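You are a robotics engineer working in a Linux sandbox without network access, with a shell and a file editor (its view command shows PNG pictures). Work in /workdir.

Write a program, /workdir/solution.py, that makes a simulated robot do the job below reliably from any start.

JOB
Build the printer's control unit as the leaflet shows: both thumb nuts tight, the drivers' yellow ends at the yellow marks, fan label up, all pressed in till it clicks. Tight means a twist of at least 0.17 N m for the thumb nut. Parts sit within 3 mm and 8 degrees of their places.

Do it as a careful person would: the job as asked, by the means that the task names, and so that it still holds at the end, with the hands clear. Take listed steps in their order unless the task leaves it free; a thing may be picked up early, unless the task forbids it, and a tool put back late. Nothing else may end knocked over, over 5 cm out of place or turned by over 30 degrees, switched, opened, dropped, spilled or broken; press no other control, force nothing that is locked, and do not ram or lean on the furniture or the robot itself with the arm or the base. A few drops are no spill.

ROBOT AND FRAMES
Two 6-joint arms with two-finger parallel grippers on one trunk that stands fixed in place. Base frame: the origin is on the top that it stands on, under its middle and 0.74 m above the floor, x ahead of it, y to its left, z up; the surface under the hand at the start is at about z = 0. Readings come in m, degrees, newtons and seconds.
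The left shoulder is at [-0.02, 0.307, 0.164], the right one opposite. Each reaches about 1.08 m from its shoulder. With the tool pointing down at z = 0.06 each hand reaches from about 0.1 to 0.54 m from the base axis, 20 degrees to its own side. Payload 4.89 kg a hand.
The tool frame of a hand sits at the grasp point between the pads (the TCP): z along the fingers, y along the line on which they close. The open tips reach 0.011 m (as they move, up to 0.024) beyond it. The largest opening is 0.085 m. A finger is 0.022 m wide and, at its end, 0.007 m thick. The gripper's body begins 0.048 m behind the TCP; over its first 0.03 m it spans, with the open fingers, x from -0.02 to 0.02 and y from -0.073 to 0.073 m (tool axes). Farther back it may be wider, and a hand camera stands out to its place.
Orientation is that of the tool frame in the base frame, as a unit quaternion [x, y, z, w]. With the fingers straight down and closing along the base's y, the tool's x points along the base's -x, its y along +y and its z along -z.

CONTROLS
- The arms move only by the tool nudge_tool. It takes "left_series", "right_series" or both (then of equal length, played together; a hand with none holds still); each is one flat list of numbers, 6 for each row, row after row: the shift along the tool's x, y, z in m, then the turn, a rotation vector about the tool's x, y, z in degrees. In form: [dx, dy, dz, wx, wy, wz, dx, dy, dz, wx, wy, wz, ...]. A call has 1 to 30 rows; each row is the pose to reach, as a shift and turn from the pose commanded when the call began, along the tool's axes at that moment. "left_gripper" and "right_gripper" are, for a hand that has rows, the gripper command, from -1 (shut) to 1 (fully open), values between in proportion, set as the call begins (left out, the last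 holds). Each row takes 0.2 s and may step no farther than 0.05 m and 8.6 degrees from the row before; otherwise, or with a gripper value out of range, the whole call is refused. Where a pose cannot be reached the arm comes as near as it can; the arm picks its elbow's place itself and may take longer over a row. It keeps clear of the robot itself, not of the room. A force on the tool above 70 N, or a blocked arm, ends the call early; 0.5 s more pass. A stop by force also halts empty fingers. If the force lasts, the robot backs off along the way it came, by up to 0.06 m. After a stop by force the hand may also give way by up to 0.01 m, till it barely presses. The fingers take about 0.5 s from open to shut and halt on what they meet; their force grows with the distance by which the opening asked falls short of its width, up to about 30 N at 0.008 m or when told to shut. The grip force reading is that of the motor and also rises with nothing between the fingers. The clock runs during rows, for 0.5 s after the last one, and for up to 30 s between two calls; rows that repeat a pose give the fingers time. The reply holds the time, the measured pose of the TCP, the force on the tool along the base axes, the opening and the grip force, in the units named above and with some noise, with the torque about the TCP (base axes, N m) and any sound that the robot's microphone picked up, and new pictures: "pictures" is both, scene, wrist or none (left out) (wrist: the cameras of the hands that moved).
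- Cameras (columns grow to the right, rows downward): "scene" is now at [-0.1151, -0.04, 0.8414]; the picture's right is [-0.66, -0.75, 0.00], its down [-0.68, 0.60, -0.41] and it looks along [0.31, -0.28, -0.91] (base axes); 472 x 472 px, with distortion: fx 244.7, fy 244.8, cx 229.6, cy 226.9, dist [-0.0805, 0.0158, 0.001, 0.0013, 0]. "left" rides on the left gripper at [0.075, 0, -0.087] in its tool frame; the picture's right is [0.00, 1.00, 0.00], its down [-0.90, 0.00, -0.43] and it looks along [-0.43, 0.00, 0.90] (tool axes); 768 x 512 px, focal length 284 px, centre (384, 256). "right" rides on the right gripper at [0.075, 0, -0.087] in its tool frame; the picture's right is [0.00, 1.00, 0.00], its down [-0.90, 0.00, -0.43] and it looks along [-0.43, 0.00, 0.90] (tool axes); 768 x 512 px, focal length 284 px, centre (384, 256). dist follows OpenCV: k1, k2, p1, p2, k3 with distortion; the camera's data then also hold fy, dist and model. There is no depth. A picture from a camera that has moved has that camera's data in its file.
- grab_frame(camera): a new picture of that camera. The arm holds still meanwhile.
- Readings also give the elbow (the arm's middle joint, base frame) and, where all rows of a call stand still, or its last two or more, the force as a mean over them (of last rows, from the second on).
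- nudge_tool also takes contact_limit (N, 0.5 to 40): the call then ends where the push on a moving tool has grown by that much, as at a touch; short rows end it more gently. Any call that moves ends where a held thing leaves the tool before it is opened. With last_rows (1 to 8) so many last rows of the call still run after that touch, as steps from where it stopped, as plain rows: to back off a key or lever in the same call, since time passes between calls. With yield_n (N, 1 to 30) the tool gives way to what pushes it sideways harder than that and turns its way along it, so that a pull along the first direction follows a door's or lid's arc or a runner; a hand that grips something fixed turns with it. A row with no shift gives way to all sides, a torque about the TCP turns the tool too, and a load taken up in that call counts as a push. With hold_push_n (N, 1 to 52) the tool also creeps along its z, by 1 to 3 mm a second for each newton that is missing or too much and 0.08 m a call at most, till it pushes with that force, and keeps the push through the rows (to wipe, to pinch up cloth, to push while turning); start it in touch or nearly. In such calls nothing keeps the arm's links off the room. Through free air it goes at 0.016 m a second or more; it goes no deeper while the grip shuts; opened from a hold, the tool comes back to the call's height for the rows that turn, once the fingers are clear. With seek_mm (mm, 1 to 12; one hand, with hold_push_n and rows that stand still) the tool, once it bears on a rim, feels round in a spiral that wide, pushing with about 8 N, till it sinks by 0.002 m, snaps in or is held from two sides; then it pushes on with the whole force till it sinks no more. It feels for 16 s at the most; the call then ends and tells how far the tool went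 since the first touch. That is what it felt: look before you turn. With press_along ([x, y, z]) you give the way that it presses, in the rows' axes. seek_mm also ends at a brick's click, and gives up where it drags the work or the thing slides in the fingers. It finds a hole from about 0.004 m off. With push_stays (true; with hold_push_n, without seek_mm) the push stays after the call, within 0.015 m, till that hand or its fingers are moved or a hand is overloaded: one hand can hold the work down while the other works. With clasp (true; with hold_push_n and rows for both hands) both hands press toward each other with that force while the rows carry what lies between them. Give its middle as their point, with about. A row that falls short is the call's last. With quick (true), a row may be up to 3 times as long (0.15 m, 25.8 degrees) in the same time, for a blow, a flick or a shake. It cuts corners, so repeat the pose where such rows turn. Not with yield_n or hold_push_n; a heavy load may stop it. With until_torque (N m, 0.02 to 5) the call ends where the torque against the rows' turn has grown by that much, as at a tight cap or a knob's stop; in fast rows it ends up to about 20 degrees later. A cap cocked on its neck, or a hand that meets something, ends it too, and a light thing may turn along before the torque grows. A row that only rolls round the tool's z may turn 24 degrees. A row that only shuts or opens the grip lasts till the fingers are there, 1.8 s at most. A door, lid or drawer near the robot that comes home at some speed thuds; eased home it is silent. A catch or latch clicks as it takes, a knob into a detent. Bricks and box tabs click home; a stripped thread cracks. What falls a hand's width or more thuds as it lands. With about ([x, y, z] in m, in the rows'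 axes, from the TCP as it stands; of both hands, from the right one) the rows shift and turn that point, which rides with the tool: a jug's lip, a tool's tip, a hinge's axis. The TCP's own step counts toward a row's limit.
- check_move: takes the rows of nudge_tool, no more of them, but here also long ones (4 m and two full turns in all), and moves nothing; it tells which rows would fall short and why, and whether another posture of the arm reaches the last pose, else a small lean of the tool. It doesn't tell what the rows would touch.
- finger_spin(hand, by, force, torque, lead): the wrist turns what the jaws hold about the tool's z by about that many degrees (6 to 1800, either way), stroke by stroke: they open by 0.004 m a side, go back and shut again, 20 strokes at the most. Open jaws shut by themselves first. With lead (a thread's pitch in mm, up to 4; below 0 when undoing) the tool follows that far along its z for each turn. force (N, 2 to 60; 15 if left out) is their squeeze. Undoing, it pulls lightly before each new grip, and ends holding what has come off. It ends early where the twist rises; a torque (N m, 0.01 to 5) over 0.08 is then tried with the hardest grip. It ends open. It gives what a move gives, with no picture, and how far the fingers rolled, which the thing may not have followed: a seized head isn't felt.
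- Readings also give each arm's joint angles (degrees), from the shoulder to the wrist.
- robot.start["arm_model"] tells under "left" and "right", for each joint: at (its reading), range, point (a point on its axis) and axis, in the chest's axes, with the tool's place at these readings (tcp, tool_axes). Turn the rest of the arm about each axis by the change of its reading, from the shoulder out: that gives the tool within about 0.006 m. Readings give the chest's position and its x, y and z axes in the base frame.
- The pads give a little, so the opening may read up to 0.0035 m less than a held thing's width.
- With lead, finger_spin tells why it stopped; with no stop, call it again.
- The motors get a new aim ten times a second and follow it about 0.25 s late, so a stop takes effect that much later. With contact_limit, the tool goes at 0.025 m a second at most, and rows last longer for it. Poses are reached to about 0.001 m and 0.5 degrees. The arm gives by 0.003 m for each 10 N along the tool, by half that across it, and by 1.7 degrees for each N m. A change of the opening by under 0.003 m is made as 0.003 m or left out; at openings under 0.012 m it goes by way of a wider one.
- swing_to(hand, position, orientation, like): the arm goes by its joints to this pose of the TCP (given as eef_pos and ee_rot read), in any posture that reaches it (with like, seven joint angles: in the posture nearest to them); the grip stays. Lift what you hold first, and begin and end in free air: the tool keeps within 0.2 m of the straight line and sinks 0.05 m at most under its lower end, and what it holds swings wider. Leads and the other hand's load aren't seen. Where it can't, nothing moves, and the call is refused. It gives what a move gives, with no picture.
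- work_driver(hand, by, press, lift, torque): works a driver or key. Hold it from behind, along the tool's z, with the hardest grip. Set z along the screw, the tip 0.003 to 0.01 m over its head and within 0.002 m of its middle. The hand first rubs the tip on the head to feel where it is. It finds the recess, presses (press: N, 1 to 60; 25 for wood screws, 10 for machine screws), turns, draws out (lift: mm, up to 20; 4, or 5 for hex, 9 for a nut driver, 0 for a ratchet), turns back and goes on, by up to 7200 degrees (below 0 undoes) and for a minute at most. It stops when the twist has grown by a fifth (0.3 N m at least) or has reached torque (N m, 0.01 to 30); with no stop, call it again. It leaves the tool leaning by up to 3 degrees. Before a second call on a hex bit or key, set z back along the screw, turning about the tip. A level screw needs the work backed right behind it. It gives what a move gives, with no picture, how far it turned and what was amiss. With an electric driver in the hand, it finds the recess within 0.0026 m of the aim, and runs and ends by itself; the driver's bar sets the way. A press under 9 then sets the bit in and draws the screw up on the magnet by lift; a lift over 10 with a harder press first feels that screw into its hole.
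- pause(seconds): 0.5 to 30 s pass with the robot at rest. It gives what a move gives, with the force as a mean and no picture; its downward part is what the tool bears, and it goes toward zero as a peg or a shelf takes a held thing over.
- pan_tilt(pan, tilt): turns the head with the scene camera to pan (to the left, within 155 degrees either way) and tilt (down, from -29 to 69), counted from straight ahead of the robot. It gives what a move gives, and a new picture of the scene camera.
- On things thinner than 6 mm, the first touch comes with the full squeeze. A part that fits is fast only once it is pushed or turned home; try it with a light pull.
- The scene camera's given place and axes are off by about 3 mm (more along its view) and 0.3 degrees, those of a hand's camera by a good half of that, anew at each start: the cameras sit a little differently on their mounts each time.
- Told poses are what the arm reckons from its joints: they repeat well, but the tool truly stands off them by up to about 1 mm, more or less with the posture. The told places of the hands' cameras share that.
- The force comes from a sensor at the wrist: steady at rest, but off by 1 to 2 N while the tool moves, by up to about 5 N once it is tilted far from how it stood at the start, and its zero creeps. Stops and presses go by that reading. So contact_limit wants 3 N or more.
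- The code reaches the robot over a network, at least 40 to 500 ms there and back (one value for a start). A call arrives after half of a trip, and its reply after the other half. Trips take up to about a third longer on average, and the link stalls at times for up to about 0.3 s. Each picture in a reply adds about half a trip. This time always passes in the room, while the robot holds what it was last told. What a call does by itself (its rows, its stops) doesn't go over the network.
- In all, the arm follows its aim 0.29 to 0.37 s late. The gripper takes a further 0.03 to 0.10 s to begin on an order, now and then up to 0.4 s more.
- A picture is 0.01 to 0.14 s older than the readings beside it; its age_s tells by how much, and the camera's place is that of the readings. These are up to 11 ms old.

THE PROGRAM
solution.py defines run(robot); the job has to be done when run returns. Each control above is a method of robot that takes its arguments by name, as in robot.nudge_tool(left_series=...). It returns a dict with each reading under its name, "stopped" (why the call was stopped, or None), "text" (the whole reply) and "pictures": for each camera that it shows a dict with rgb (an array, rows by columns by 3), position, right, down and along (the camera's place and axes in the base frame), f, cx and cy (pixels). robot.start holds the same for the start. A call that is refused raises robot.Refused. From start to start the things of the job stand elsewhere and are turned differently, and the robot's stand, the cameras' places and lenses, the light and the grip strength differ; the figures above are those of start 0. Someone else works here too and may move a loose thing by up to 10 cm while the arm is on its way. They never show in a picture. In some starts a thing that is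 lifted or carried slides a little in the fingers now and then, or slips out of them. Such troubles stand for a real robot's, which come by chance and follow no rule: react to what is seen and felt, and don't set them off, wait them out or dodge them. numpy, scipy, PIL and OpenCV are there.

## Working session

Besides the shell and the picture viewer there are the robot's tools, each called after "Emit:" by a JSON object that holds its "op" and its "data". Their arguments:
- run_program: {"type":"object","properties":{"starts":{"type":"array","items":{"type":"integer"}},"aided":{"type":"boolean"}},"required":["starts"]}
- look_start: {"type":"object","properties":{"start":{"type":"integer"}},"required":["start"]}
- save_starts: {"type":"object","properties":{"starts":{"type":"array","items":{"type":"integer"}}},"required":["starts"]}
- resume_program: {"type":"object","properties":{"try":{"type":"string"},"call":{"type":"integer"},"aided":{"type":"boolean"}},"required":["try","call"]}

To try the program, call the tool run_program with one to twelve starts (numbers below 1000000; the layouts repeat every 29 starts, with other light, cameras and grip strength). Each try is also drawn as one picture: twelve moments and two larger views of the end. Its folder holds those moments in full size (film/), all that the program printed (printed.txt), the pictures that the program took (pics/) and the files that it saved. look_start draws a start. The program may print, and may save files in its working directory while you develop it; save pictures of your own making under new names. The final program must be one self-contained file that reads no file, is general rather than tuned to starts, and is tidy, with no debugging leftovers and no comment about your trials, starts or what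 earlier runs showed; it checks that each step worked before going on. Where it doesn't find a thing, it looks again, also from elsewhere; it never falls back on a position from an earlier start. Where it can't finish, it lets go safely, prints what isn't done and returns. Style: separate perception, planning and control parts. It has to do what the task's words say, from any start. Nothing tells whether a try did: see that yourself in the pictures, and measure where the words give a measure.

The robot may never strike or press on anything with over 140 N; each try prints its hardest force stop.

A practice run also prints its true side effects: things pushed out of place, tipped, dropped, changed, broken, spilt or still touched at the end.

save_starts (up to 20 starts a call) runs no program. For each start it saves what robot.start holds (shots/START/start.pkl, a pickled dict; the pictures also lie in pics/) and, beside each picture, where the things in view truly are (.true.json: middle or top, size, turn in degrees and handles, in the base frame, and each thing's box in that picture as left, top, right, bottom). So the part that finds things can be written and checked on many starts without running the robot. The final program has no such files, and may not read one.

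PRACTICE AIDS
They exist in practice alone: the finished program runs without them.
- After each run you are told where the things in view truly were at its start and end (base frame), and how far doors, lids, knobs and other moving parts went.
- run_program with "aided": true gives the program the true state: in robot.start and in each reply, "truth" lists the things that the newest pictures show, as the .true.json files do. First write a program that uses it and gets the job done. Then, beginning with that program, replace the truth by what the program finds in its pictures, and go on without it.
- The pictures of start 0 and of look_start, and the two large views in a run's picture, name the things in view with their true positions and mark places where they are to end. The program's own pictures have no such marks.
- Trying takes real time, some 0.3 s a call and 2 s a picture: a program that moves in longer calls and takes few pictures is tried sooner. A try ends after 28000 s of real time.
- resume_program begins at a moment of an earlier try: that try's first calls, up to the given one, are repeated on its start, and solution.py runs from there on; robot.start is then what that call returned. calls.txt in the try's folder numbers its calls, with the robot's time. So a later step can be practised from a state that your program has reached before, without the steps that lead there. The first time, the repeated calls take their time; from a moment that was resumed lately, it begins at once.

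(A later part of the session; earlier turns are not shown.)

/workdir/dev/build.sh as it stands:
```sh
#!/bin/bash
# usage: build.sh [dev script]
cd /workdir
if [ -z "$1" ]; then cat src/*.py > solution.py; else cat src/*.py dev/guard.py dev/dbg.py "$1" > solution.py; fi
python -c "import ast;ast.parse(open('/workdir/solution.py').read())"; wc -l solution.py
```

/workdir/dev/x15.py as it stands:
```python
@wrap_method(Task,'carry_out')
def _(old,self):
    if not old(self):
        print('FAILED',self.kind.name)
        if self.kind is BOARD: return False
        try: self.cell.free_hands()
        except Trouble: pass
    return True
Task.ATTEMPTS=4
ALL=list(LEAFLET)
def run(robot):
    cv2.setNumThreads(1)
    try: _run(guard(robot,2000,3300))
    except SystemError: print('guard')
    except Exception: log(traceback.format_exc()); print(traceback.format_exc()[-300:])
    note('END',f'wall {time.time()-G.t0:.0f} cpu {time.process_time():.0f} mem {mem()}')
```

```bash
cd /workdir; cat src/80_job.py
```

```text
# =============================================================================
# The job: the leaflet's steps, one after the other
# =============================================================================

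class Task:
    """One step of the leaflet. After any trouble it looks the table over anew and tries again."""
    ATTEMPTS, TRANSFERS, REHEARSALS = 8, 14, 16

    def __init__(self, cell, step):
        self.cell, self.scene, self.step, self.kind = cell, cell.scene, step, step.kind
        self.failures, self.stopovers, self.misses = Counter(), [], 0
        self.watch, self.may_be_astray, self.is_fast = None, False, False

    def carry_out(self):
        """Tells whether the part is in its place and fast."""
        for attempt in range(self.ATTEMPTS):
            try:
                if attempt or self.scene.unit is None:
                    self.look_round()
                self.watch = self.watch or Watch(self.cell)
                for _ in range(self.TRANSFERS):
                    if self.step in self.scene.done:
                        self.secure()
                        return True
                    self.move_on()
            except Trouble as trouble:
                print(f'{self.kind.name}: {trouble}')
                self.may_be_astray |= self.cell.hold is not None
        return False

    def look_round(self):
        self.cell.free_hands()
        self.cell.survey()
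        if self.may_be_astray and self.step not in self.scene.done and (stray := self.watch.stray(self.kind)):
            self.scene.loose.append(stray)

    def is_new(self, transfer):
        """Whether a transfer neither has failed repeatedly nor leaves the part as it has lain before."""
        return self.failures[transfer.key] < 2 and not any(
            distance(place, transfer.target) < 60 * MM and place[2, :3] @ transfer.target[2, :3] > 0.9
            for place in self.stopovers if not transfer.final)

    def plan(self):
        """The planner and transfer for some part of the kind, and what the part is bound for."""
        stand = next(self.cell.things_like(STAND), None) if self.kind in FUSES else None
        for thing in self.cell.things_like(self.kind):
            base, offsets = (stand, HOLDERS) if stand and not thing.raised else (self.scene.unit, [self.step.seat])
            seats = [base.seat(offset) for offset in offsets]
            planners = [TransferPlanner(self.cell.arms, self.scene, thing, seats, margin) for margin in (WIDE, NARROW)]
            for is_welcome, planner in itertools.product((self.is_new, bool), planners):
                if transfer := planner.next_transfer(is_welcome):
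                    return planner, transfer, base
        self.misses += 1
        if self.misses == 2 and self.kind not in (BRIDGE, FAN):
            self.shift_bridge()
        raise Trouble(f'no {self.kind.name} is in sight and within reach')

    def shift_bridge(self):
        """Set the loose bridge down elsewhere, as the part may lie under it."""
        seats = [self.scene.unit.seat(step.seat) for step in LEAFLET if step.kind is BRIDGE]
        for bridge in itertools.islice(self.cell.things_like(BRIDGE), 1):
            planner = TransferPlanner(self.cell.arms, self.scene, bridge, seats, WIDE)
            if (transfer := planner.out_of_the_way()) and self.cell.pick(planner, transfer):
                self.cell.set_down(transfer.target)

    def move_on(self):
        """Pick the part up and put it on the table, in the fuse stand or in its seat."""
        for _ in range(self.REHEARSALS):
            planner, transfer, base = self.plan()
            goals = [place @ transfer.grasp.frame for place in (planner.thing.frame, transfer.target)]
            if transfer.arm.rehearse(goals, planner.whole_terrain, planner.margin):
                break
        offset = inverse(base.frame) @ transfer.target
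        if transfer.final and base.kind is STAND and not self.cell.measure(base, offset, 0.15):
            raise Trouble('the fuse stand is not where it seemed to be')
        self.failures[transfer.key] += 1
        if self.cell.pick(planner, transfer):
            if not transfer.final:
                self.cell.set_down(transfer.target)
                self.stopovers.append(transfer.target)
            elif base is self.scene.unit:
                self.seat_part(offset)
            else:
                self.cell.insert(base, offset)
                self.cell.let_go(SIDE_ROOM)
                self.scene.loose.append(Thing(self.kind, base.seat(offset), raised=True))
        self.failures[transfer.key] -= 1

    def seat_part(self, offset):
        cell, hold, arm = self.cell, self.cell.hold, self.cell.hold.arm
        short = cell.insert(self.scene.unit, offset)
        if self.kind is BOARD:
            arm.press([8])
            self.is_fast = True
        elif self.kind is not NUT and not short:
            arm.press([16, 26, 36, 44])
            if not arm.clicked and not hold.is_walled():
                raise Trouble(f'the {self.kind.name} is not in its opening')
        self.scene.tick_off(self.step)
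        if self.kind is NUT:
            cell.hold = None
            self.is_fast = arm.spin(NUT_TORQUE, NUT_LEAD)
            arm.line(backed_off(arm.aim, NUT))
        else:
            self.is_fast |= arm.clicked
            cell.let_go(RELEASE_ROOM)

    def secure(self):
        """Make sure that a part in its seat is fast: a nut tight and down, any other part pressed home."""
        if self.is_fast and self.kind is not NUT:
            return
        arm, tool = self.cell.bear_on(self.step)
        if tool is None:
            self.reopen('is not in its seat')
        if self.kind is not NUT:
            arm.clicked = False
            arm.press([24, 36, 48], widen=self.kind.fit.spread > 0)
            self.is_fast = True
        height = arm.tool[2, 3] - tool[2, 3]
        arm.line(shifted(tool, UP * 20 * MM))
        if (arm.clicked and self.kind is not NUT) or (self.is_fast and height < 2 * MM):
            return
        self.is_fast = False
        if self.kind is not NUT:
            self.reopen('does not go home')
        arm.grip(34 * MM)
        arm.reach(shifted(tool, UP * (height + NUT.fit.floor - NUT.fit.top - 1.5 * MM)))
        self.is_fast = arm.spin(NUT_TORQUE, NUT_LEAD)
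        raise Trouble('the thumb nut has to be checked again')

    def reopen(self, reason):
        self.scene.take_back()
        self.may_be_astray = True
        raise Trouble(f'the {self.kind.name} {reason}')


def run(robot):
    cell = Cell(robot)
    undone = list(itertools.dropwhile(lambda step: Task(cell, step).carry_out(), LEAFLET))
    try:
        cell.free_hands()
    except Trouble as trouble:
        print(f'The hands may not be clear: {trouble}')
    print('Not done: ' + ', '.join(step.kind.name for step in undone) if undone else 'The control unit is built.')
```

```bash
cd /workdir; cat src/42_stray.py src/60_control.py
```

```text
# =============================================================================
# Perception: a part that has fallen on the unit
# =============================================================================

def differences(image, earlier, region):
    """The pixels of a region in which an image differs from an earlier one of nearly the same view,
    by more than a shadow would make it."""
    def contrast(shift):
        change = new - np.roll(old, shift, (0, 1))
        light = change.mean(2)
        return np.max([np.ptp(change, axis=2) / 0.13, light / 0.2, -light / 0.42], 0)

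    new, old = (np.log(blur(np.float32(rgb), 1.3) + 25) for rgb in (image, earlier))
    warp = np.eye(2, 3, dtype=np.float32)
    with contextlib.suppress(cv2.error):
        _, warp = cv2.findTransformECC(new.mean(2), old.mean(2), warp.copy(), cv2.MOTION_EUCLIDEAN,
                                       (cv2.TERM_CRITERIA_COUNT, 25, 0), np.uint8(region), 5)
    old = cv2.warpAffine(old, warp, old.shape[1::-1], flags=cv2.INTER_LINEAR | cv2.WARP_INVERSE_MAP)
    old += np.median((new - old)[region], 0)
    changed = region & (np.min([contrast(shift) for shift in itertools.product((-1, 0, 1), repeat=2)], 0) > 1)
    changed = cv2.morphologyEx(np.uint8(changed), cv2.MORPH_CLOSE, disc(2))
    return cv2.morphologyEx(changed, cv2.MORPH_OPEN, disc(1)) > 0


class Change(Colouring):
    """A picture of the unit, in which only what is new since an earlier one speaks for a part."""

    def __init__(self, picture, earlier, base):
        super().__init__(picture)
        region = picture.covered_by(base.kind.shape, base.frame, 25) & picture.usable & earlier.usable
        self.changed = differences(picture.rgb, earlier.rgb, region) & ~self.bare()
        self.colours += len(self.tones) * ~self.changed

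    def evidence(self, material):
        odds = super().evidence(material)
        new, old = (odds + 0.7, np.minimum(odds, 0) - 0.5) if material in MATERIAL_COLOURS else (0 * odds - 0.7, 0 * odds)
        return np.append(new * self.is_real, old * self.is_real)


def centre_of_change(kind, changes):
    """The point that the largest changed patch of each picture shows; None if they are too small for a part."""
    normal, pull, sizes = np.zeros((3, 3)), np.zeros(3), np.sort(kind.shape.high - kind.shape.low)
    for change in changes:
        picture = change.picture
        labels, _ = ndimage.label(cv2.morphologyEx(np.uint8(change.changed), cv2.MORPH_CLOSE, disc(4)))
        patch = max(ndimage.value_indices(labels, ignore_value=0).values(), key=lambda cells: len(cells[0]), default=[[]])
        if len(patch[0]) * (picture.eye[2, 3] / picture.focal) ** 2 < 0.35 * sizes[0] * sizes[1]:
            return None
        ray = unit(picture.rays(np.mean(patch, 1)[::-1]))
        across = np.eye(3) - np.outer(ray, ray)
        normal, pull = normal + across, pull + across @ picture.eye[:3, 3]
    centre = np.linalg.solve(normal, pull)
    return centre if -20 * MM < centre[2] < 0.12 else None


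def fit_stray(kind, changes, pictures, centre, terrain):
    """The pose of a part that lies anyhow near a point: searched by the changes, then fitted to close pictures."""
    def score(frame, shifts):
        return sum(change.scores(kind.shape, frame, shifts) for change in changes)

    def merit(fit):
        frame, likeness = fit
        low, high = terrain.rest_lifts(apply(frame, outline))
        colours = score(frame, np.zeros((1, 3)))[0] / abs(options[0][0]) + np.mean([c.match(kind.shape, frame)[0] for c in close])
        return likeness + 0.4 * colours - 30 * max(low - MM, -high - MM, 0)

    tilts = [np.eye(3)] + [turn(axis, tilt * DEG) for axis in (0, 1) for tilt in (14, -14) if kind.is_large]
    rotations = [turn(2, yaw * DEG) @ tilt @ rest[:3, :3] for rest in kind.rests for tilt in tilts for yaw in range(0, 360, 10)]
    if not kind.is_large:
        rotations += list(Rotation.random(600, 0).as_matrix())
    grid = np.array([(x, y, 0) for x in range(-5, 6) for y in range(-5, 6)]) * (0.07 * min(kind.shape.radius, 0.05) + 0.5 * MM)
    outline, close, options = edge_points(kind.shape, kind.shape.radius / 3), [Colouring(p) for p in pictures], []
    for rotation in rotations:
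        frame = pose(centre - rotation @ kind.shape.centre, rotation)
        low, high = terrain.rest_lifts(apply(frame, outline) + grid[:, None])
        shifts = np.vstack([grid + np.outer(low + share * (high - low), UP) for share in (0.1, 0.5, 0.9)])
        scores = score(frame, shifts)
        options.append((scores.max(), shifted(frame, shifts[np.argmax(scores)])))
    options.sort(key=lambda option: -option[0])
    guesses = []
    for _, frame in options[:120]:
        if all(angle_between(kind.nearest_twin(frame, other), other) > (12 if kind.is_large else 30) * DEG for other in guesses):
            guesses.append(frame)
    twists, views = freedoms(np.eye(3), (4, 4, 3), (15, 15, 15)), pictures + [change.picture for change in changes]
    fits = [fit_pose(kind.marks, views, guess, twists, (4, 2, 1) if kind.is_large else (2, 1)) for guess in guesses[:12]]
    return max(fits, key=merit)[0]


# =============================================================================
# Control: moving the arms and reading their sensors
# =============================================================================

class Trouble(Exception):
    """A step didn't go as planned."""


def between(a, b, share):
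    rotation = Rotation.from_rotvec(share * Rotation.from_matrix(a[:3, :3].T @ b[:3, :3]).as_rotvec())
    return pose(a[:3, 3] + share * (b[:3, 3] - a[:3, 3]), a[:3, :3] @ rotation.as_matrix())


def paced(path, stride, swing=5 * DEG, eased=False):
    """Poses along a path (without its first one) that lie at most a stride and a swing apart."""
    marks = np.cumsum([0] + [max(distance(a, b) / stride, angle_between(a, b) / swing) + 1e-9
                             for a, b in zip(path, path[1:])])
    count = int(marks[-1] * (1.34 if eased else 1)) + 1
    shares = np.arange(1, count + 1) / count
    if eased:
        shares = np.interp(shares, (0, 0.25, 0.75, 1), (0, 1 / 6, 5 / 6, 1))
    places = np.interp(shares * marks[-1], marks, np.arange(len(path)))
    firsts = np.minimum(places.astype(int), len(path) - 2)
    return [between(path[i], path[i + 1], place - i) for i, place in zip(firsts, places)]


def at_height(frame, z):
    return shifted(frame, UP * (z - frame[2, 3]))


class Arm:
    """One arm with its gripper and hand camera. `tool` is the measured pose, `aim` the commanded one."""
    PARKED = {'left': (-8, -25, 115, 90, 90, 0), 'right': (-163, -10, 112, 102, 90, -60)}
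    GIVE = np.array([0.2, 0.2, 0.39]) * MM  # for each newton along the tool's axes

    def __init__(self, robot, name):
        self.robot, self.name, self.other = robot, name, None
        self.chain = Chain(name, robot.start)
        self.park_joints = np.array(self.PARKED[name]) * DEG
        self.park_pose, self.parked = self.chain.tool(self.park_joints), np.vstack(self.chain.spheres(self.park_joints))
        self.read(robot.start)
        self.aim, self.clicked, self.barred = self.tool, False, []
        self.camera = HandCamera(Picture.from_reply(robot.start['pictures'][name]), self.tool, self.gap)

    def read(self, reply):
        rotation = Rotation.from_quat(reply[self.name + '_ee_rot']).as_matrix()
        self.tool = pose(reply[self.name + '_eef_pos'], rotation)
        self.joints = np.delete(reply[self.name + '_joint angles'], 2) * DEG
        self.gap = reply[self.name + '_finger_gap']
        self.force = np.array(reply[self.name + '_ft_force'])
        self.reply = reply

    def call(self, control, **arguments):
        try:
            self.read(getattr(self.robot, control)(**arguments))
        except self.robot.Refused as refusal:
            raise Trouble(f'{control} was refused: {refusal}') from refusal
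        self.clicked |= bool(re.search('heard:.*(snap|click)', self.reply['text']))

    def spheres(self):
        return np.vstack(self.chain.spheres(self.joints))

    def is_parked(self):
        return np.abs(self.joints - self.park_joints).max() < 5 * DEG

    def picture(self):
        """The newest picture of the hand camera; it is taken now unless the last move brought one."""
        reply = self.reply if self.name in self.reply['pictures'] else self.robot.grab_frame(camera=self.name)
        spheres = np.vstack([*self.chain.spheres(self.joints)[:3], self.other.spheres()])
        picture = Picture.from_reply(reply['pictures'][self.name])
        return self.camera.corrected(picture, self.tool, self.gap, spheres + (0, 0, 0, 9 * MM))

    def follow(self, tools, gap=None, look=False, pressing=False, **options):
        """Send the tool through these poses; False if a contact limit ended that early."""
        if gap is not None:
            options[self.name + '_gripper'] = float(np.clip(2 * gap / FULL_GAP - 1, -1, 1))
        while tools:
            moves = [inverse(self.aim) @ tool for tool in tools[:30]]
            moves = list(itertools.takewhile(lambda move: angle_between(move, np.eye(4)) < 160 * DEG, moves))
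            rows = [(*move[:3, 3], *Rotation.from_matrix(move[:3, :3]).as_rotvec(degrees=True)) for move in moves]
            goal, tools = tools[len(moves) - 1], tools[len(moves):]
            if look and not tools:
                options['pictures'] = 'wrist'
            self.call('nudge_tool', **{self.name + '_series': np.ravel(rows).tolist()}, **options)
            stopped, miss = self.reply['stopped'], distance(goal, self.tool)
            arrived = miss < 2 * MM and angle_between(goal, self.tool) < 1 * DEG
            halted = stopped or 'out of reach' in self.reply['text']
            self.aim = self.tool if halted else goal if pressing else between(goal, self.tool, 0.5 if arrived else 1)
            if stopped and 'contact_limit' in options:
                return False
            if stopped or miss > 20 * MM:
                raise Trouble(f'the {self.name} arm did not get there ({stopped})')
        return True

    def grip(self, gap):
        self.follow([self.aim], gap=gap)

    def line(self, goal, stride=10 * MM):
        self.follow(paced([self.aim, goal], stride))

    def creep(self, *path, look=False, limit=8):
        """Go along a path slowly enough to stop at an obstacle."""
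        if not self.follow(paced([self.aim, *path], 5 * MM) + [path[-1]], contact_limit=limit, look=look):
            raise Trouble(f'the {self.name} hand met something')

    def reach(self, goal, look=False):
        """Go over a nearby goal and gently down to it."""
        top = max(self.aim[2, 3], goal[2, 3])
        self.creep(at_height(self.aim, top), at_height(goal, top), goal, look=look)

    def touch_down(self, z):
        """Sink till the hand or what it holds bears on something, to height z at most; tells whether it does."""
        return not self.follow(paced([self.aim, at_height(self.aim, z)], 1.2 * MM), contact_limit=4)

    def press(self, forces, widen=False):
        """Push down with these forces in turn till there is a click; then ease off, widening the grip if asked."""
        for force in forces:
            if not self.clicked:
                axes = self.tool[:3, :3]
                goal = shifted(self.tool, -axes @ (self.GIVE * axes[2]) * force)
                self.follow(paced([self.aim, goal], 2 * MM) + [goal], pressing=True)
        self.follow(paced([self.aim, self.tool], 4 * MM), gap=self.gap + 5 * MM if widen else None)

    def spin(self, torque, lead):
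        """Screw on what is between the fingers; tells whether it came tight."""
        for _ in range(6):
            self.call('finger_spin', hand=self.name, by=1800, lead=lead / MM, torque=torque)
            self.aim = self.tool
            if self.reply['stopped']:
                break
        return 'rose to the torque' in str(self.reply['stopped'])

    def fly(self, legs, **options):
        """Go quickly along several paths in turn, with a short halt at the end of each."""
        tools, goal = [], legs[-1][-1]
        for leg in legs:
            if len(leg) > 2 or distance(*leg) > 1 * MM or angle_between(*leg) > 1 * DEG:
                tools += paced(leg, 70 * MM, 16 * DEG, eased=True) + leg[-1:]
        self.follow(tools + [goal], quick=True, **options)
        if angle_between(goal, self.tool) > 4 * DEG:
            raise Trouble(f'the {self.name} arm did not turn as it should')

    def cross(self, goal, terrain, load=None, gap=None, look=False):
        points = hand_points(self.gap, load if gap is None else hand_points(gap))
        route = next(filter(None, (plan_route(self.chain, self.aim, goal, terrain, points, self.other.spheres(), margin)
                                   for margin in (WIDE, NARROW, LAST_RESORT))), None)
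        if route is None:
            raise Trouble(f'no way for the {self.name} arm')
        legs = [[self.aim, route[0]], route, [route[-1], goal]]
        if gap is not None and gap > self.gap + 3 * MM and distance(self.aim, route[0]) > 2 * MM:
            self.fly(legs[:1])
            legs = legs[1:]
        self.fly(legs, gap=gap, look=look)

    def park(self, terrain):
        """Go to the arm's resting place; where no route is found, by the joints and from high up."""
        if self.is_parked():
            return
        try:
            self.cross(self.park_pose, terrain)
        except Trouble:
            while self.tool[2, 3] < 0.25 and self.first_refused([shifted(self.aim, UP * 40 * MM)]) is None:
                self.line(shifted(self.aim, UP * 40 * MM), 20 * MM)
            self.call('swing_to', hand=self.name, position=self.park_pose[:3, 3].tolist(),
                      orientation=Rotation.from_matrix(self.park_pose[:3, :3]).as_quat().tolist(),
                      like=np.insert(self.park_joints / DEG, 2, 0).tolist())
            self.aim = self.tool

    def travel(self, goal, terrain, load=None, gap=None, look=False):
        """Rise, cross over and come down at the goal, with the other arm out of the way.
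        The load is points in the tool frame."""
        self.other.park(terrain)
        self.cross(goal, terrain, load, gap, look)

    def can_travel(self, goal, terrain, load=None):
        points = hand_points(FULL_GAP) if load is None else hand_points(self.gap, load)
        return plan_route(self.chain, self.aim, goal, terrain, points, self.other.parked, NARROW) is not None

    def first_refused(self, path):
        """The index of the first pose of a path that the robot's own check finds out of reach, or None."""
        rows, swing = [], np.zeros(3)
        for move in (inverse(self.aim) @ tool for tool in path):
            short = Rotation.from_matrix(move[:3, :3]).as_rotvec(degrees=True)
            long = short * (1 - 360 / (np.linalg.norm(short) + 1e-9))
            swing = short if np.linalg.norm(short - swing) < np.linalg.norm(long - swing) else long
            rows += [*move[:3, 3].tolist(), *swing.tolist()]
        try:
            refusal = re.search(r'fall short: row (\d+)', self.robot.check_move(**{self.name + '_series': rows})['text'])
        except self.robot.Refused:
            return None
        return refusal and int(refusal[1]) - 1

    def rehearse(self, goals, terrain, margin):
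        """Whether the robot's own check lets the tool work at one or two poses; one that fails is barred."""
        self.other.park(terrain)
        path, play = [self.aim], max(margin, 0) / 2 * np.array([(1, 0, -0.7), (-0.5, 0.9, -0.7), (-0.5, -0.9, -0.7)])
        for goal in goals:
            route = plan_route(self.chain, path[-1], goal, terrain, hand_points(FULL_GAP), self.other.parked, LAST_RESORT)
            route = route or [goal]
            path += [route[i] for i in np.linspace(0, len(route) - 1, 9).astype(int)]
            path += [goal, *(shifted(goal, shift) for shift in play), route[-1]]
        number, row = divmod(self.first_refused(path[1:]) or 0, 14)
        if row >= 8:
            self.barred.append((margin, goals[number]))
        return row < 8

    def back_out(self, way):
        """Move the hand a little along a way or, where the robot's body doesn't allow that, away from it."""
        outward = unit((self.tool[:3, 3] - self.chain.shoulder) * (1, 1, 0))
        goals = [shifted(self.aim, 30 * MM * step) for step in (way, UP + outward, UP / 2 + 2 * outward, -self.aim[:3, 2])]
        self.line(next((goal for goal in goals if self.first_refused([goal]) is None), goals[0]))
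```

```bash
cd /workdir; cat src/70_skills.py; awk 'length>120{print FILENAME": "FNR": "length}' src/*.py | wc -l; awk 'length>130{print FILENAME": "FNR": "length}' src/*.py | wc -l; python -m pyflakes solution.py 2>&1 | head -3
```

```text
# =============================================================================
# Control: looking, picking, placing and fastening
# =============================================================================

NUT_TORQUE, NUT_LEAD = 0.23, 0.8 * MM
PROBES = sorted(itertools.product(np.arange(-3, 4) * 0.7 * MM, np.arange(-2, 3) * 0.7 * MM),
                key=lambda offset: np.hypot(offset[0], 1.4 * offset[1]))[:23]


class Hold:
    """A part in a hand; `frame` is its pose in the tool frame."""

    def __init__(self, arm, thing, grasp):
        self.arm, self.thing, self.kind, self.grasp, self.up = arm, thing, thing.kind, grasp, arm.tool[2, :3]
        miss = inverse(arm.tool) @ thing.frame @ grasp.frame
        centred = pose(miss[:3, 3] * (1, 0, 1), turn(1, np.arctan2(miss[0, 2], miss[0, 0])))
        self.frame = self.expected = centred @ inverse(grasp.frame)
        self.is_seen = False

    def points(self):
        return apply(self.frame, edge_points(self.kind.shape, 12 * MM))

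    def tool_for(self, place, lift=0.0):
        return shifted(place, UP * lift) @ inverse(self.frame)

    def height_over(self, place):
        return (self.arm.tool @ self.frame)[2, 3] - place[2, 3]

    def has_slid(self):
        return distance(self.frame, self.expected) > 2.5 * MM or angle_between(self.frame, self.expected) > 0.1 * DEG

    def check(self):
        width = self.grasp.width
        if not max(0 if self.grasp.rough else width - 3.5 * MM, 1 * MM) < self.arm.gap < width + 2.5 * MM:
            raise Trouble(f'the {self.kind.name} is not in the fingers as it should be')

    def look(self):
        """Measure how the part sits in the fingers; returns the picture without it."""
        picture = self.arm.picture()
        guess = self.frame if self.has_slid() else self.expected
        frame = fit_in_hand(self.kind, Colouring(picture), self.arm.tool, guess, self.up)
        self.is_seen = frame is not None
        if self.is_seen:
            self.frame = frame
        return picture.without(self.kind.shape, self.arm.tool @ self.frame)

    def carry(self, place, terrain):
        """Bring the part over a place and take a picture there."""
        over = terrain.lifted(self.tool_for(place), hand_points(self.arm.gap, self.points()))
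        self.arm.travel(over, terrain, load=self.points(), look=True)

    def is_walled(self):
        """Whether the part resists a small shift sideways, as it does in its opening."""
        arm, start, force = self.arm, self.arm.aim, self.arm.force
        arm.follow([start @ pose((0, 2 * MM, 0))] * 2, pressing=True)
        resistance = (arm.force - force) @ start[:3, 1]
        arm.line(start)
        return resistance < -2.5

    def is_in(self, seat):
        """Whether the part has got past the rim of its opening."""
        if self.arm.clicked:
            return True
        excess = self.height_over(seat) - self.kind.fit.catch
        return excess < 0 if abs(excess) > (4 if self.has_slid() else 0.8) * MM else self.is_walled()

    def feel_round(self, tap):
        """Tap on the rim all round till the part sinks; tells whether it did."""
        arm, rim = self.arm, self.arm.tool
        across = rim[:3, 1]
        for x, y in PROBES:
            over = shifted(rim, x * np.cross(UP, across) + y * across + UP * MM)
            arm.follow([at_height(arm.aim, over[2, 3])] * 2 + [over] * 2
                       + paced([over, shifted(over, -UP * (tap + MM))], 1.8 * MM), pressing=True)
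            self.check()
            if arm.clicked or arm.tool[2, 3] < rim[2, 3] - 1.6 * MM:
                return True
        arm.line(shifted(rim, UP * 2 * MM))
        return False

    def feed(self, seat, short, tap):
        """Lower the part into its opening, at most to `short` above its seat."""
        for _ in range(3):
            if not self.arm.clicked:
                self.arm.touch_down(self.tool_for(seat, short or -2.5 * MM)[2, 3])
            self.check()
            if self.is_in(seat):
                return True
            if not self.feel_round(tap):
                break
        return False


class Cell:
    """Both arms at the table, with what is known of it."""
    SURVEY_OFFSETS = np.array([(0, 0, 0), (-35, 45, 0), (-15, -45, -20), (-55, 0, 20)]) * MM

    def __init__(self, robot):
        self.arms = left, right = Arm(robot, 'left'), Arm(robot, 'right')
        left.other, right.other = right, left
        self.scene = Scene([arm.chain.shoulder for arm in self.arms])
        self.offsets, self.hold = itertools.cycle(self.SURVEY_OFFSETS), None

    def survey(self):
        """Look the whole table over, each time from other places."""
        terrain, offset, pictures = self.scene.terrain(), next(self.offsets), []
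        for name, tool in SURVEY_VIEWS:
            arm = next(arm for arm in self.arms if arm.name == name)
            view = terrain.lifted(shifted(tool, offset), hand_points(FULL_GAP))
            if arm.can_travel(view, terrain):
                arm.travel(view, terrain, gap=FULL_GAP, look=True)
                pictures.append(arm.picture())
        if not self.scene.remap(pictures):
            raise Trouble('the chassis is not in sight')
        self.measure(self.scene.unit, BOARD_ON_CHASSIS, 0.2)

    def measure(self, base, offset, reach):
        """Look closely at a place on the unit or the stand; tells whether it is there."""
        return any(base.refit(picture, offset) for _, picture in self.looks_at(base.seat(offset)[:3, 3], reach))

    def looks_at(self, point, reach):
        """(arm, picture) from about this far above a point, and then from a second side."""
        terrain, avoid = self.scene.terrain(), None
        for _ in range(2):
            views = itertools.islice(views_of(point, reach, self.arms, terrain, avoid), 12)
            arm, tool = next(((arm, tool) for arm, tool in views if arm.can_travel(tool, terrain)), (None, None))
            if arm is None:
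                return
            arm.travel(tool, terrain, gap=FULL_GAP, look=True)
            picture = arm.picture()
            avoid = picture.eye[:3, 3]
            yield arm, picture

    def examine(self, thing):
        """Look closely at a thing, from a second side if in doubt; tells whether it is there."""
        colourings = []
        for _, picture in self.looks_at(thing.centre, thing.kind.viewing_distance):
            colourings.append(self.scene.learn(picture))
            sighting = thing.relocate(colourings, 14 * MM, trust=0)
            if sighting.is_convincing or sighting.worth < 1:
                return sighting.is_convincing
        return False

    def things_like(self, kind):
        """The things of a kind: those that are known, then those that a close look confirms."""
        yield from reversed(self.scene.known(kind))
        for thing in self.scene.suspects(kind):
            if self.examine(thing):
                self.scene.add(thing)
                yield thing

    def pick(self, planner, transfer):
        """Take a part after a last look; False if it lies otherwise than was planned for."""
        thing, arm, grasp, terrain = planner.thing, transfer.arm, transfer.grasp, self.scene.terrain()
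        planned, gap = thing.frame, grasp.width + 2 * SIDE_ROOM
        arm.travel(lookout(planned @ grasp.frame, terrain), terrain, gap=FULL_GAP, look=True)
        if not (thing.stray or thing.relocate([self.scene.learn(arm.picture())], 8 * MM, trust=0.15).is_convincing):
            if not self.examine(thing):
                raise Trouble(f'the {thing.kind.name} is not where it was')
        tool = thing.frame @ grasp.frame
        if (distance(planned, thing.frame) > 15 * MM or angle_between(planned, thing.frame) > 20 * DEG
                or planned[2, :3] @ thing.frame[2, :3] < np.cos(3 * DEG) or planner.room(arm, tool, gap) < -1 * MM):
            return False
        arm.travel(backed_off(tool, thing.kind), terrain, gap=gap)
        arm.creep(tool)
        arm.grip(0)
        hold = Hold(arm, thing, grasp)
        hold.check()
        if thing.stray:  # what resists a light pull is left in its place
            arm.creep(shifted(arm.aim, UP * 5 * MM), limit=5)
        self.hold = hold
        self.scene.loose.remove(thing)
        arm.line(shifted(arm.aim, UP * 20 * MM))
        hold.check()
        return True

    def let_go(self, room):
        arm, kind = self.hold.arm, self.hold.kind
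        arm.grip(min(arm.gap + 2 * room, FULL_GAP))
        self.hold = None
        arm.line(backed_off(arm.aim, kind))

    def set_down(self, place):
        """Put the held part on the table."""
        hold = self.hold
        hold.carry(place, self.scene.terrain())
        self.scene.learn(hold.look())
        doubt = (6 if hold.has_slid() or hold.grasp.rough else 3) * MM
        doubt += 0.2 * hold.kind.shape.radius * (hold.thing.stray or not hold.is_seen)
        hold.arm.reach(hold.tool_for(place, doubt))
        hold.arm.touch_down(hold.tool_for(place, -doubt)[2, 3])
        self.let_go(SIDE_ROOM)
        self.scene.loose.append(Thing(hold.kind, hold.kind.settled(place)))

    def insert(self, base, offset):
        """Bring the held part into an opening of the unit or the stand, by what the hand camera sees of
        both and then by touch. Returns how far the fingers have to keep it from going home."""
        hold, arm, kind = self.hold, self.hold.arm, self.hold.kind
        hold.carry(base.seat(offset), self.scene.terrain())
        for height, from_afar in ((9 * MM, True), (3.5 * MM, False), (3.5 * MM, False)):
            hold.check()
            if base.kind is STAND:  # the fingers hide much of it
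                base.refit(hold.look(), offset, least=0.7)
            elif not base.refit(hold.look(), offset) and from_afar:
                raise Trouble('the chassis is not where it was')
            if kind.is_large and not hold.is_seen:
                raise Trouble(f'the {kind.name} does not look as it should in the fingers')
            seat, terrain = base.seat(offset), self.scene.terrain()
            short = max(-terrain.room_at_work(hold.tool_for(seat), hold.grasp.width + 2 * RELEASE_ROOM), 0)
            if short > allowed_shortfall(kind) + 1.5 * MM or arm.chain.solve(hold.tool_for(seat)) is None:
                raise Trouble(f'the {kind.name} has slid too far in the fingers')
            short = min(short, allowed_shortfall(kind)) if short > 1 * MM else 0
            arm.reach(hold.tool_for(seat, kind.fit.travel + height + 2 * MM * hold.has_slid()), look=from_afar)
            arm.clicked = False
            if not from_afar and hold.feed(seat, short, LIGHT_TAP if base.kind is STAND else kind.fit.tap):
                return short
        raise Trouble(f'the {kind.name} does not go in')

    def bear_on(self, step):
        """Set the fingertips on a part in its seat. Returns the arm and how high the part stands over
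        its seat; None if the fingers meet nothing."""
        kind, seat, terrain = step.kind, self.scene.unit.seat(step.seat), self.scene.terrain()
        arms = sorted(self.arms, key=lambda arm: arm.is_parked())
        presses = ((arm, tool) for margin in (WIDE, NARROW)
                   for arm, tool in TransferPlanner(arms, self.scene, Thing(kind, seat), [seat], margin).presses()
                   if arm.can_travel(tool, terrain) and arm.rehearse([tool], terrain, margin))
        arm, tool = next(presses, (None, None))
        if arm is None:
            raise Trouble(f'no hand gets on top of the {kind.name}')
        arm.travel(shifted(tool, UP * 25 * MM), terrain, gap=kind.fit.spread)
        arm.reach(shifted(tool, UP * (kind.fit.travel + 2 * MM)))
        return arm, tool if arm.touch_down(tool[2, 3] - 4 * MM) else None

    def put_aside(self):
        """Put the held part down in the open, turned as it was picked up."""
        hold, terrain = self.hold, self.scene.terrain()
        planner = TransferPlanner(self.arms, self.scene, hold.thing, [hold.thing.frame], NARROW)
        places = itertools.islice(planner.open_places(hold.arm, hold.grasp), 20)
        hold.frame = hold.expected
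        places = (place for place in places if hold.arm.can_travel(hold.tool_for(place), terrain, hold.points()))
        self.set_down(next(places, hold.thing.frame))

    def free_hands(self):
        """Put down what a hand holds, and lift the hands clear."""
        if self.hold and self.hold.arm.gap > 1 * MM:
            self.hold.arm.back_out(UP)
            self.put_aside()
        self.hold = None
        for arm in self.arms:
            if arm.tool[2, 3] < 0.12:
                arm.grip(min(arm.gap + 2 * RELEASE_ROOM, FULL_GAP))
                arm.back_out(-arm.aim[:3, 2])
            clear = arm.aim.copy()
            clear[0, 3], clear[2, 3] = min(clear[0, 3], 0.55), max(clear[2, 3], 0.17)
            if distance(clear, arm.aim) > 5 * MM and arm.chain.solve(clear) is not None:
                arm.line(clear, 20 * MM)


class Watch:
    """Two views of the unit from before a step, by which a part is found that falls on it."""

    def __init__(self, cell):
        self.cell, base = cell, cell.scene.unit
        self.views = [(arm, inverse(base.frame) @ arm.aim, picture) for arm, picture in cell.looks_at(base.centre, 0.26)]

    def stray(self, kind):
        """The part that has come to lie on the unit, or None."""
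        base, terrain, changes = self.cell.scene.unit, self.cell.scene.terrain(), []
        for arm, offset, earlier in self.views:
            arm.travel(base.frame @ offset, terrain, gap=FULL_GAP, look=True)
            changes.append(Change(arm.picture(), earlier, base))
        centre = centre_of_change(kind, changes) if len(changes) > 1 else None
        pictures = [] if centre is None else [picture for _, picture in self.cell.looks_at(centre, kind.viewing_distance)]
        if not pictures:
            return None
        return Thing(kind, fit_stray(kind, changes, pictures, centre, Terrain(np.zeros(MAP_SHAPE), [base])), stray=True)
20
0
python3.13: No module named pyflakes
```

```bash
cd /workdir; cat dev/guard.py; grep -h END runs/028_start*/log.txt; dev/build.sh dev/x15.py; python -c "
import importlib.util,sys
s=importlib.util.spec_from_file_location('sol','solution.py');m=importlib.util.module_from_spec(s);s.loader.exec_module(m);print('ok')"
```

```text
import time, pickle, sys, traceback
class Guard:
    def __init__(s,r,calls,wall):
        s.r=r; s.left=calls; s.t0=time.time(); s.wall=wall; s.start=r.start; s.Refused=r.Refused; s.n=0; s.truth=r.start.get('truth'); s.clock=0
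        s.f=open('calls.log','w')
    def __getattr__(s,n):
        def f(**k):
            s.left-=1; s.n+=1
            if s.left<0 or time.time()-s.t0>s.wall or mem()>330: raise SystemError('guard')
            t=time.time(); o=getattr(s.r,n)(**k); s.clock=o.get('clock',s.clock)
            if o.get('truth'): s.truth=o['truth']
            kk={a:(f'{len(b)//6} rows '+str(np.round(b[-6:],4).tolist()) if a.endswith('series') else b) for a,b in k.items()}
            s.f.write(f'#{s.n} {n} {kk} wall {time.time()-t:.1f} total {time.time()-s.t0:.0f}\n'+'\n'.join('    '+l for l in o['text'].split('\n') if 'joint' not in l and 'elbow' not in l and 'chest' not in l and 'head pan' not in l)+'\n'); s.f.flush()
            return o
        return f
LOG=open('log.txt','w')
def log(*a):
    print(*a,file=LOG); LOG.flush()
np.set_printoptions(precision=4,suppress=True,linewidth=170)
def pack(p): return ((p.rgb*255+.5).astype(np.uint8),p.eye,p.focal,p.centre,p.usable)
[640 2118s] END wall 3300 cpu 358 mem 189
[761 2063s] END wall 3031 cpu 303 mem 203
[632 2072s] END wall 3300 cpu 707 mem 194
[651 2018s] END wall 2831 cpu 218 mem 188
[633 2116s] END wall 3002 cpu 285 mem 196
[674 2092s] END wall 2930 cpu 234 mem 188
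[421 1694s] END wall 3314 cpu 863 mem 189
[677 1901s] END wall 2921 cpu 247 mem 189
[859 2432s] END wall 3302 cpu 344 mem 158
[627 1850s] END wall 2626 cpu 229 mem 197
[674 1909s] END wall 2839 cpu 251 mem 149
[755 2170s] END wall 3253 cpu 290 mem 154
2626 solution.py
ok
```

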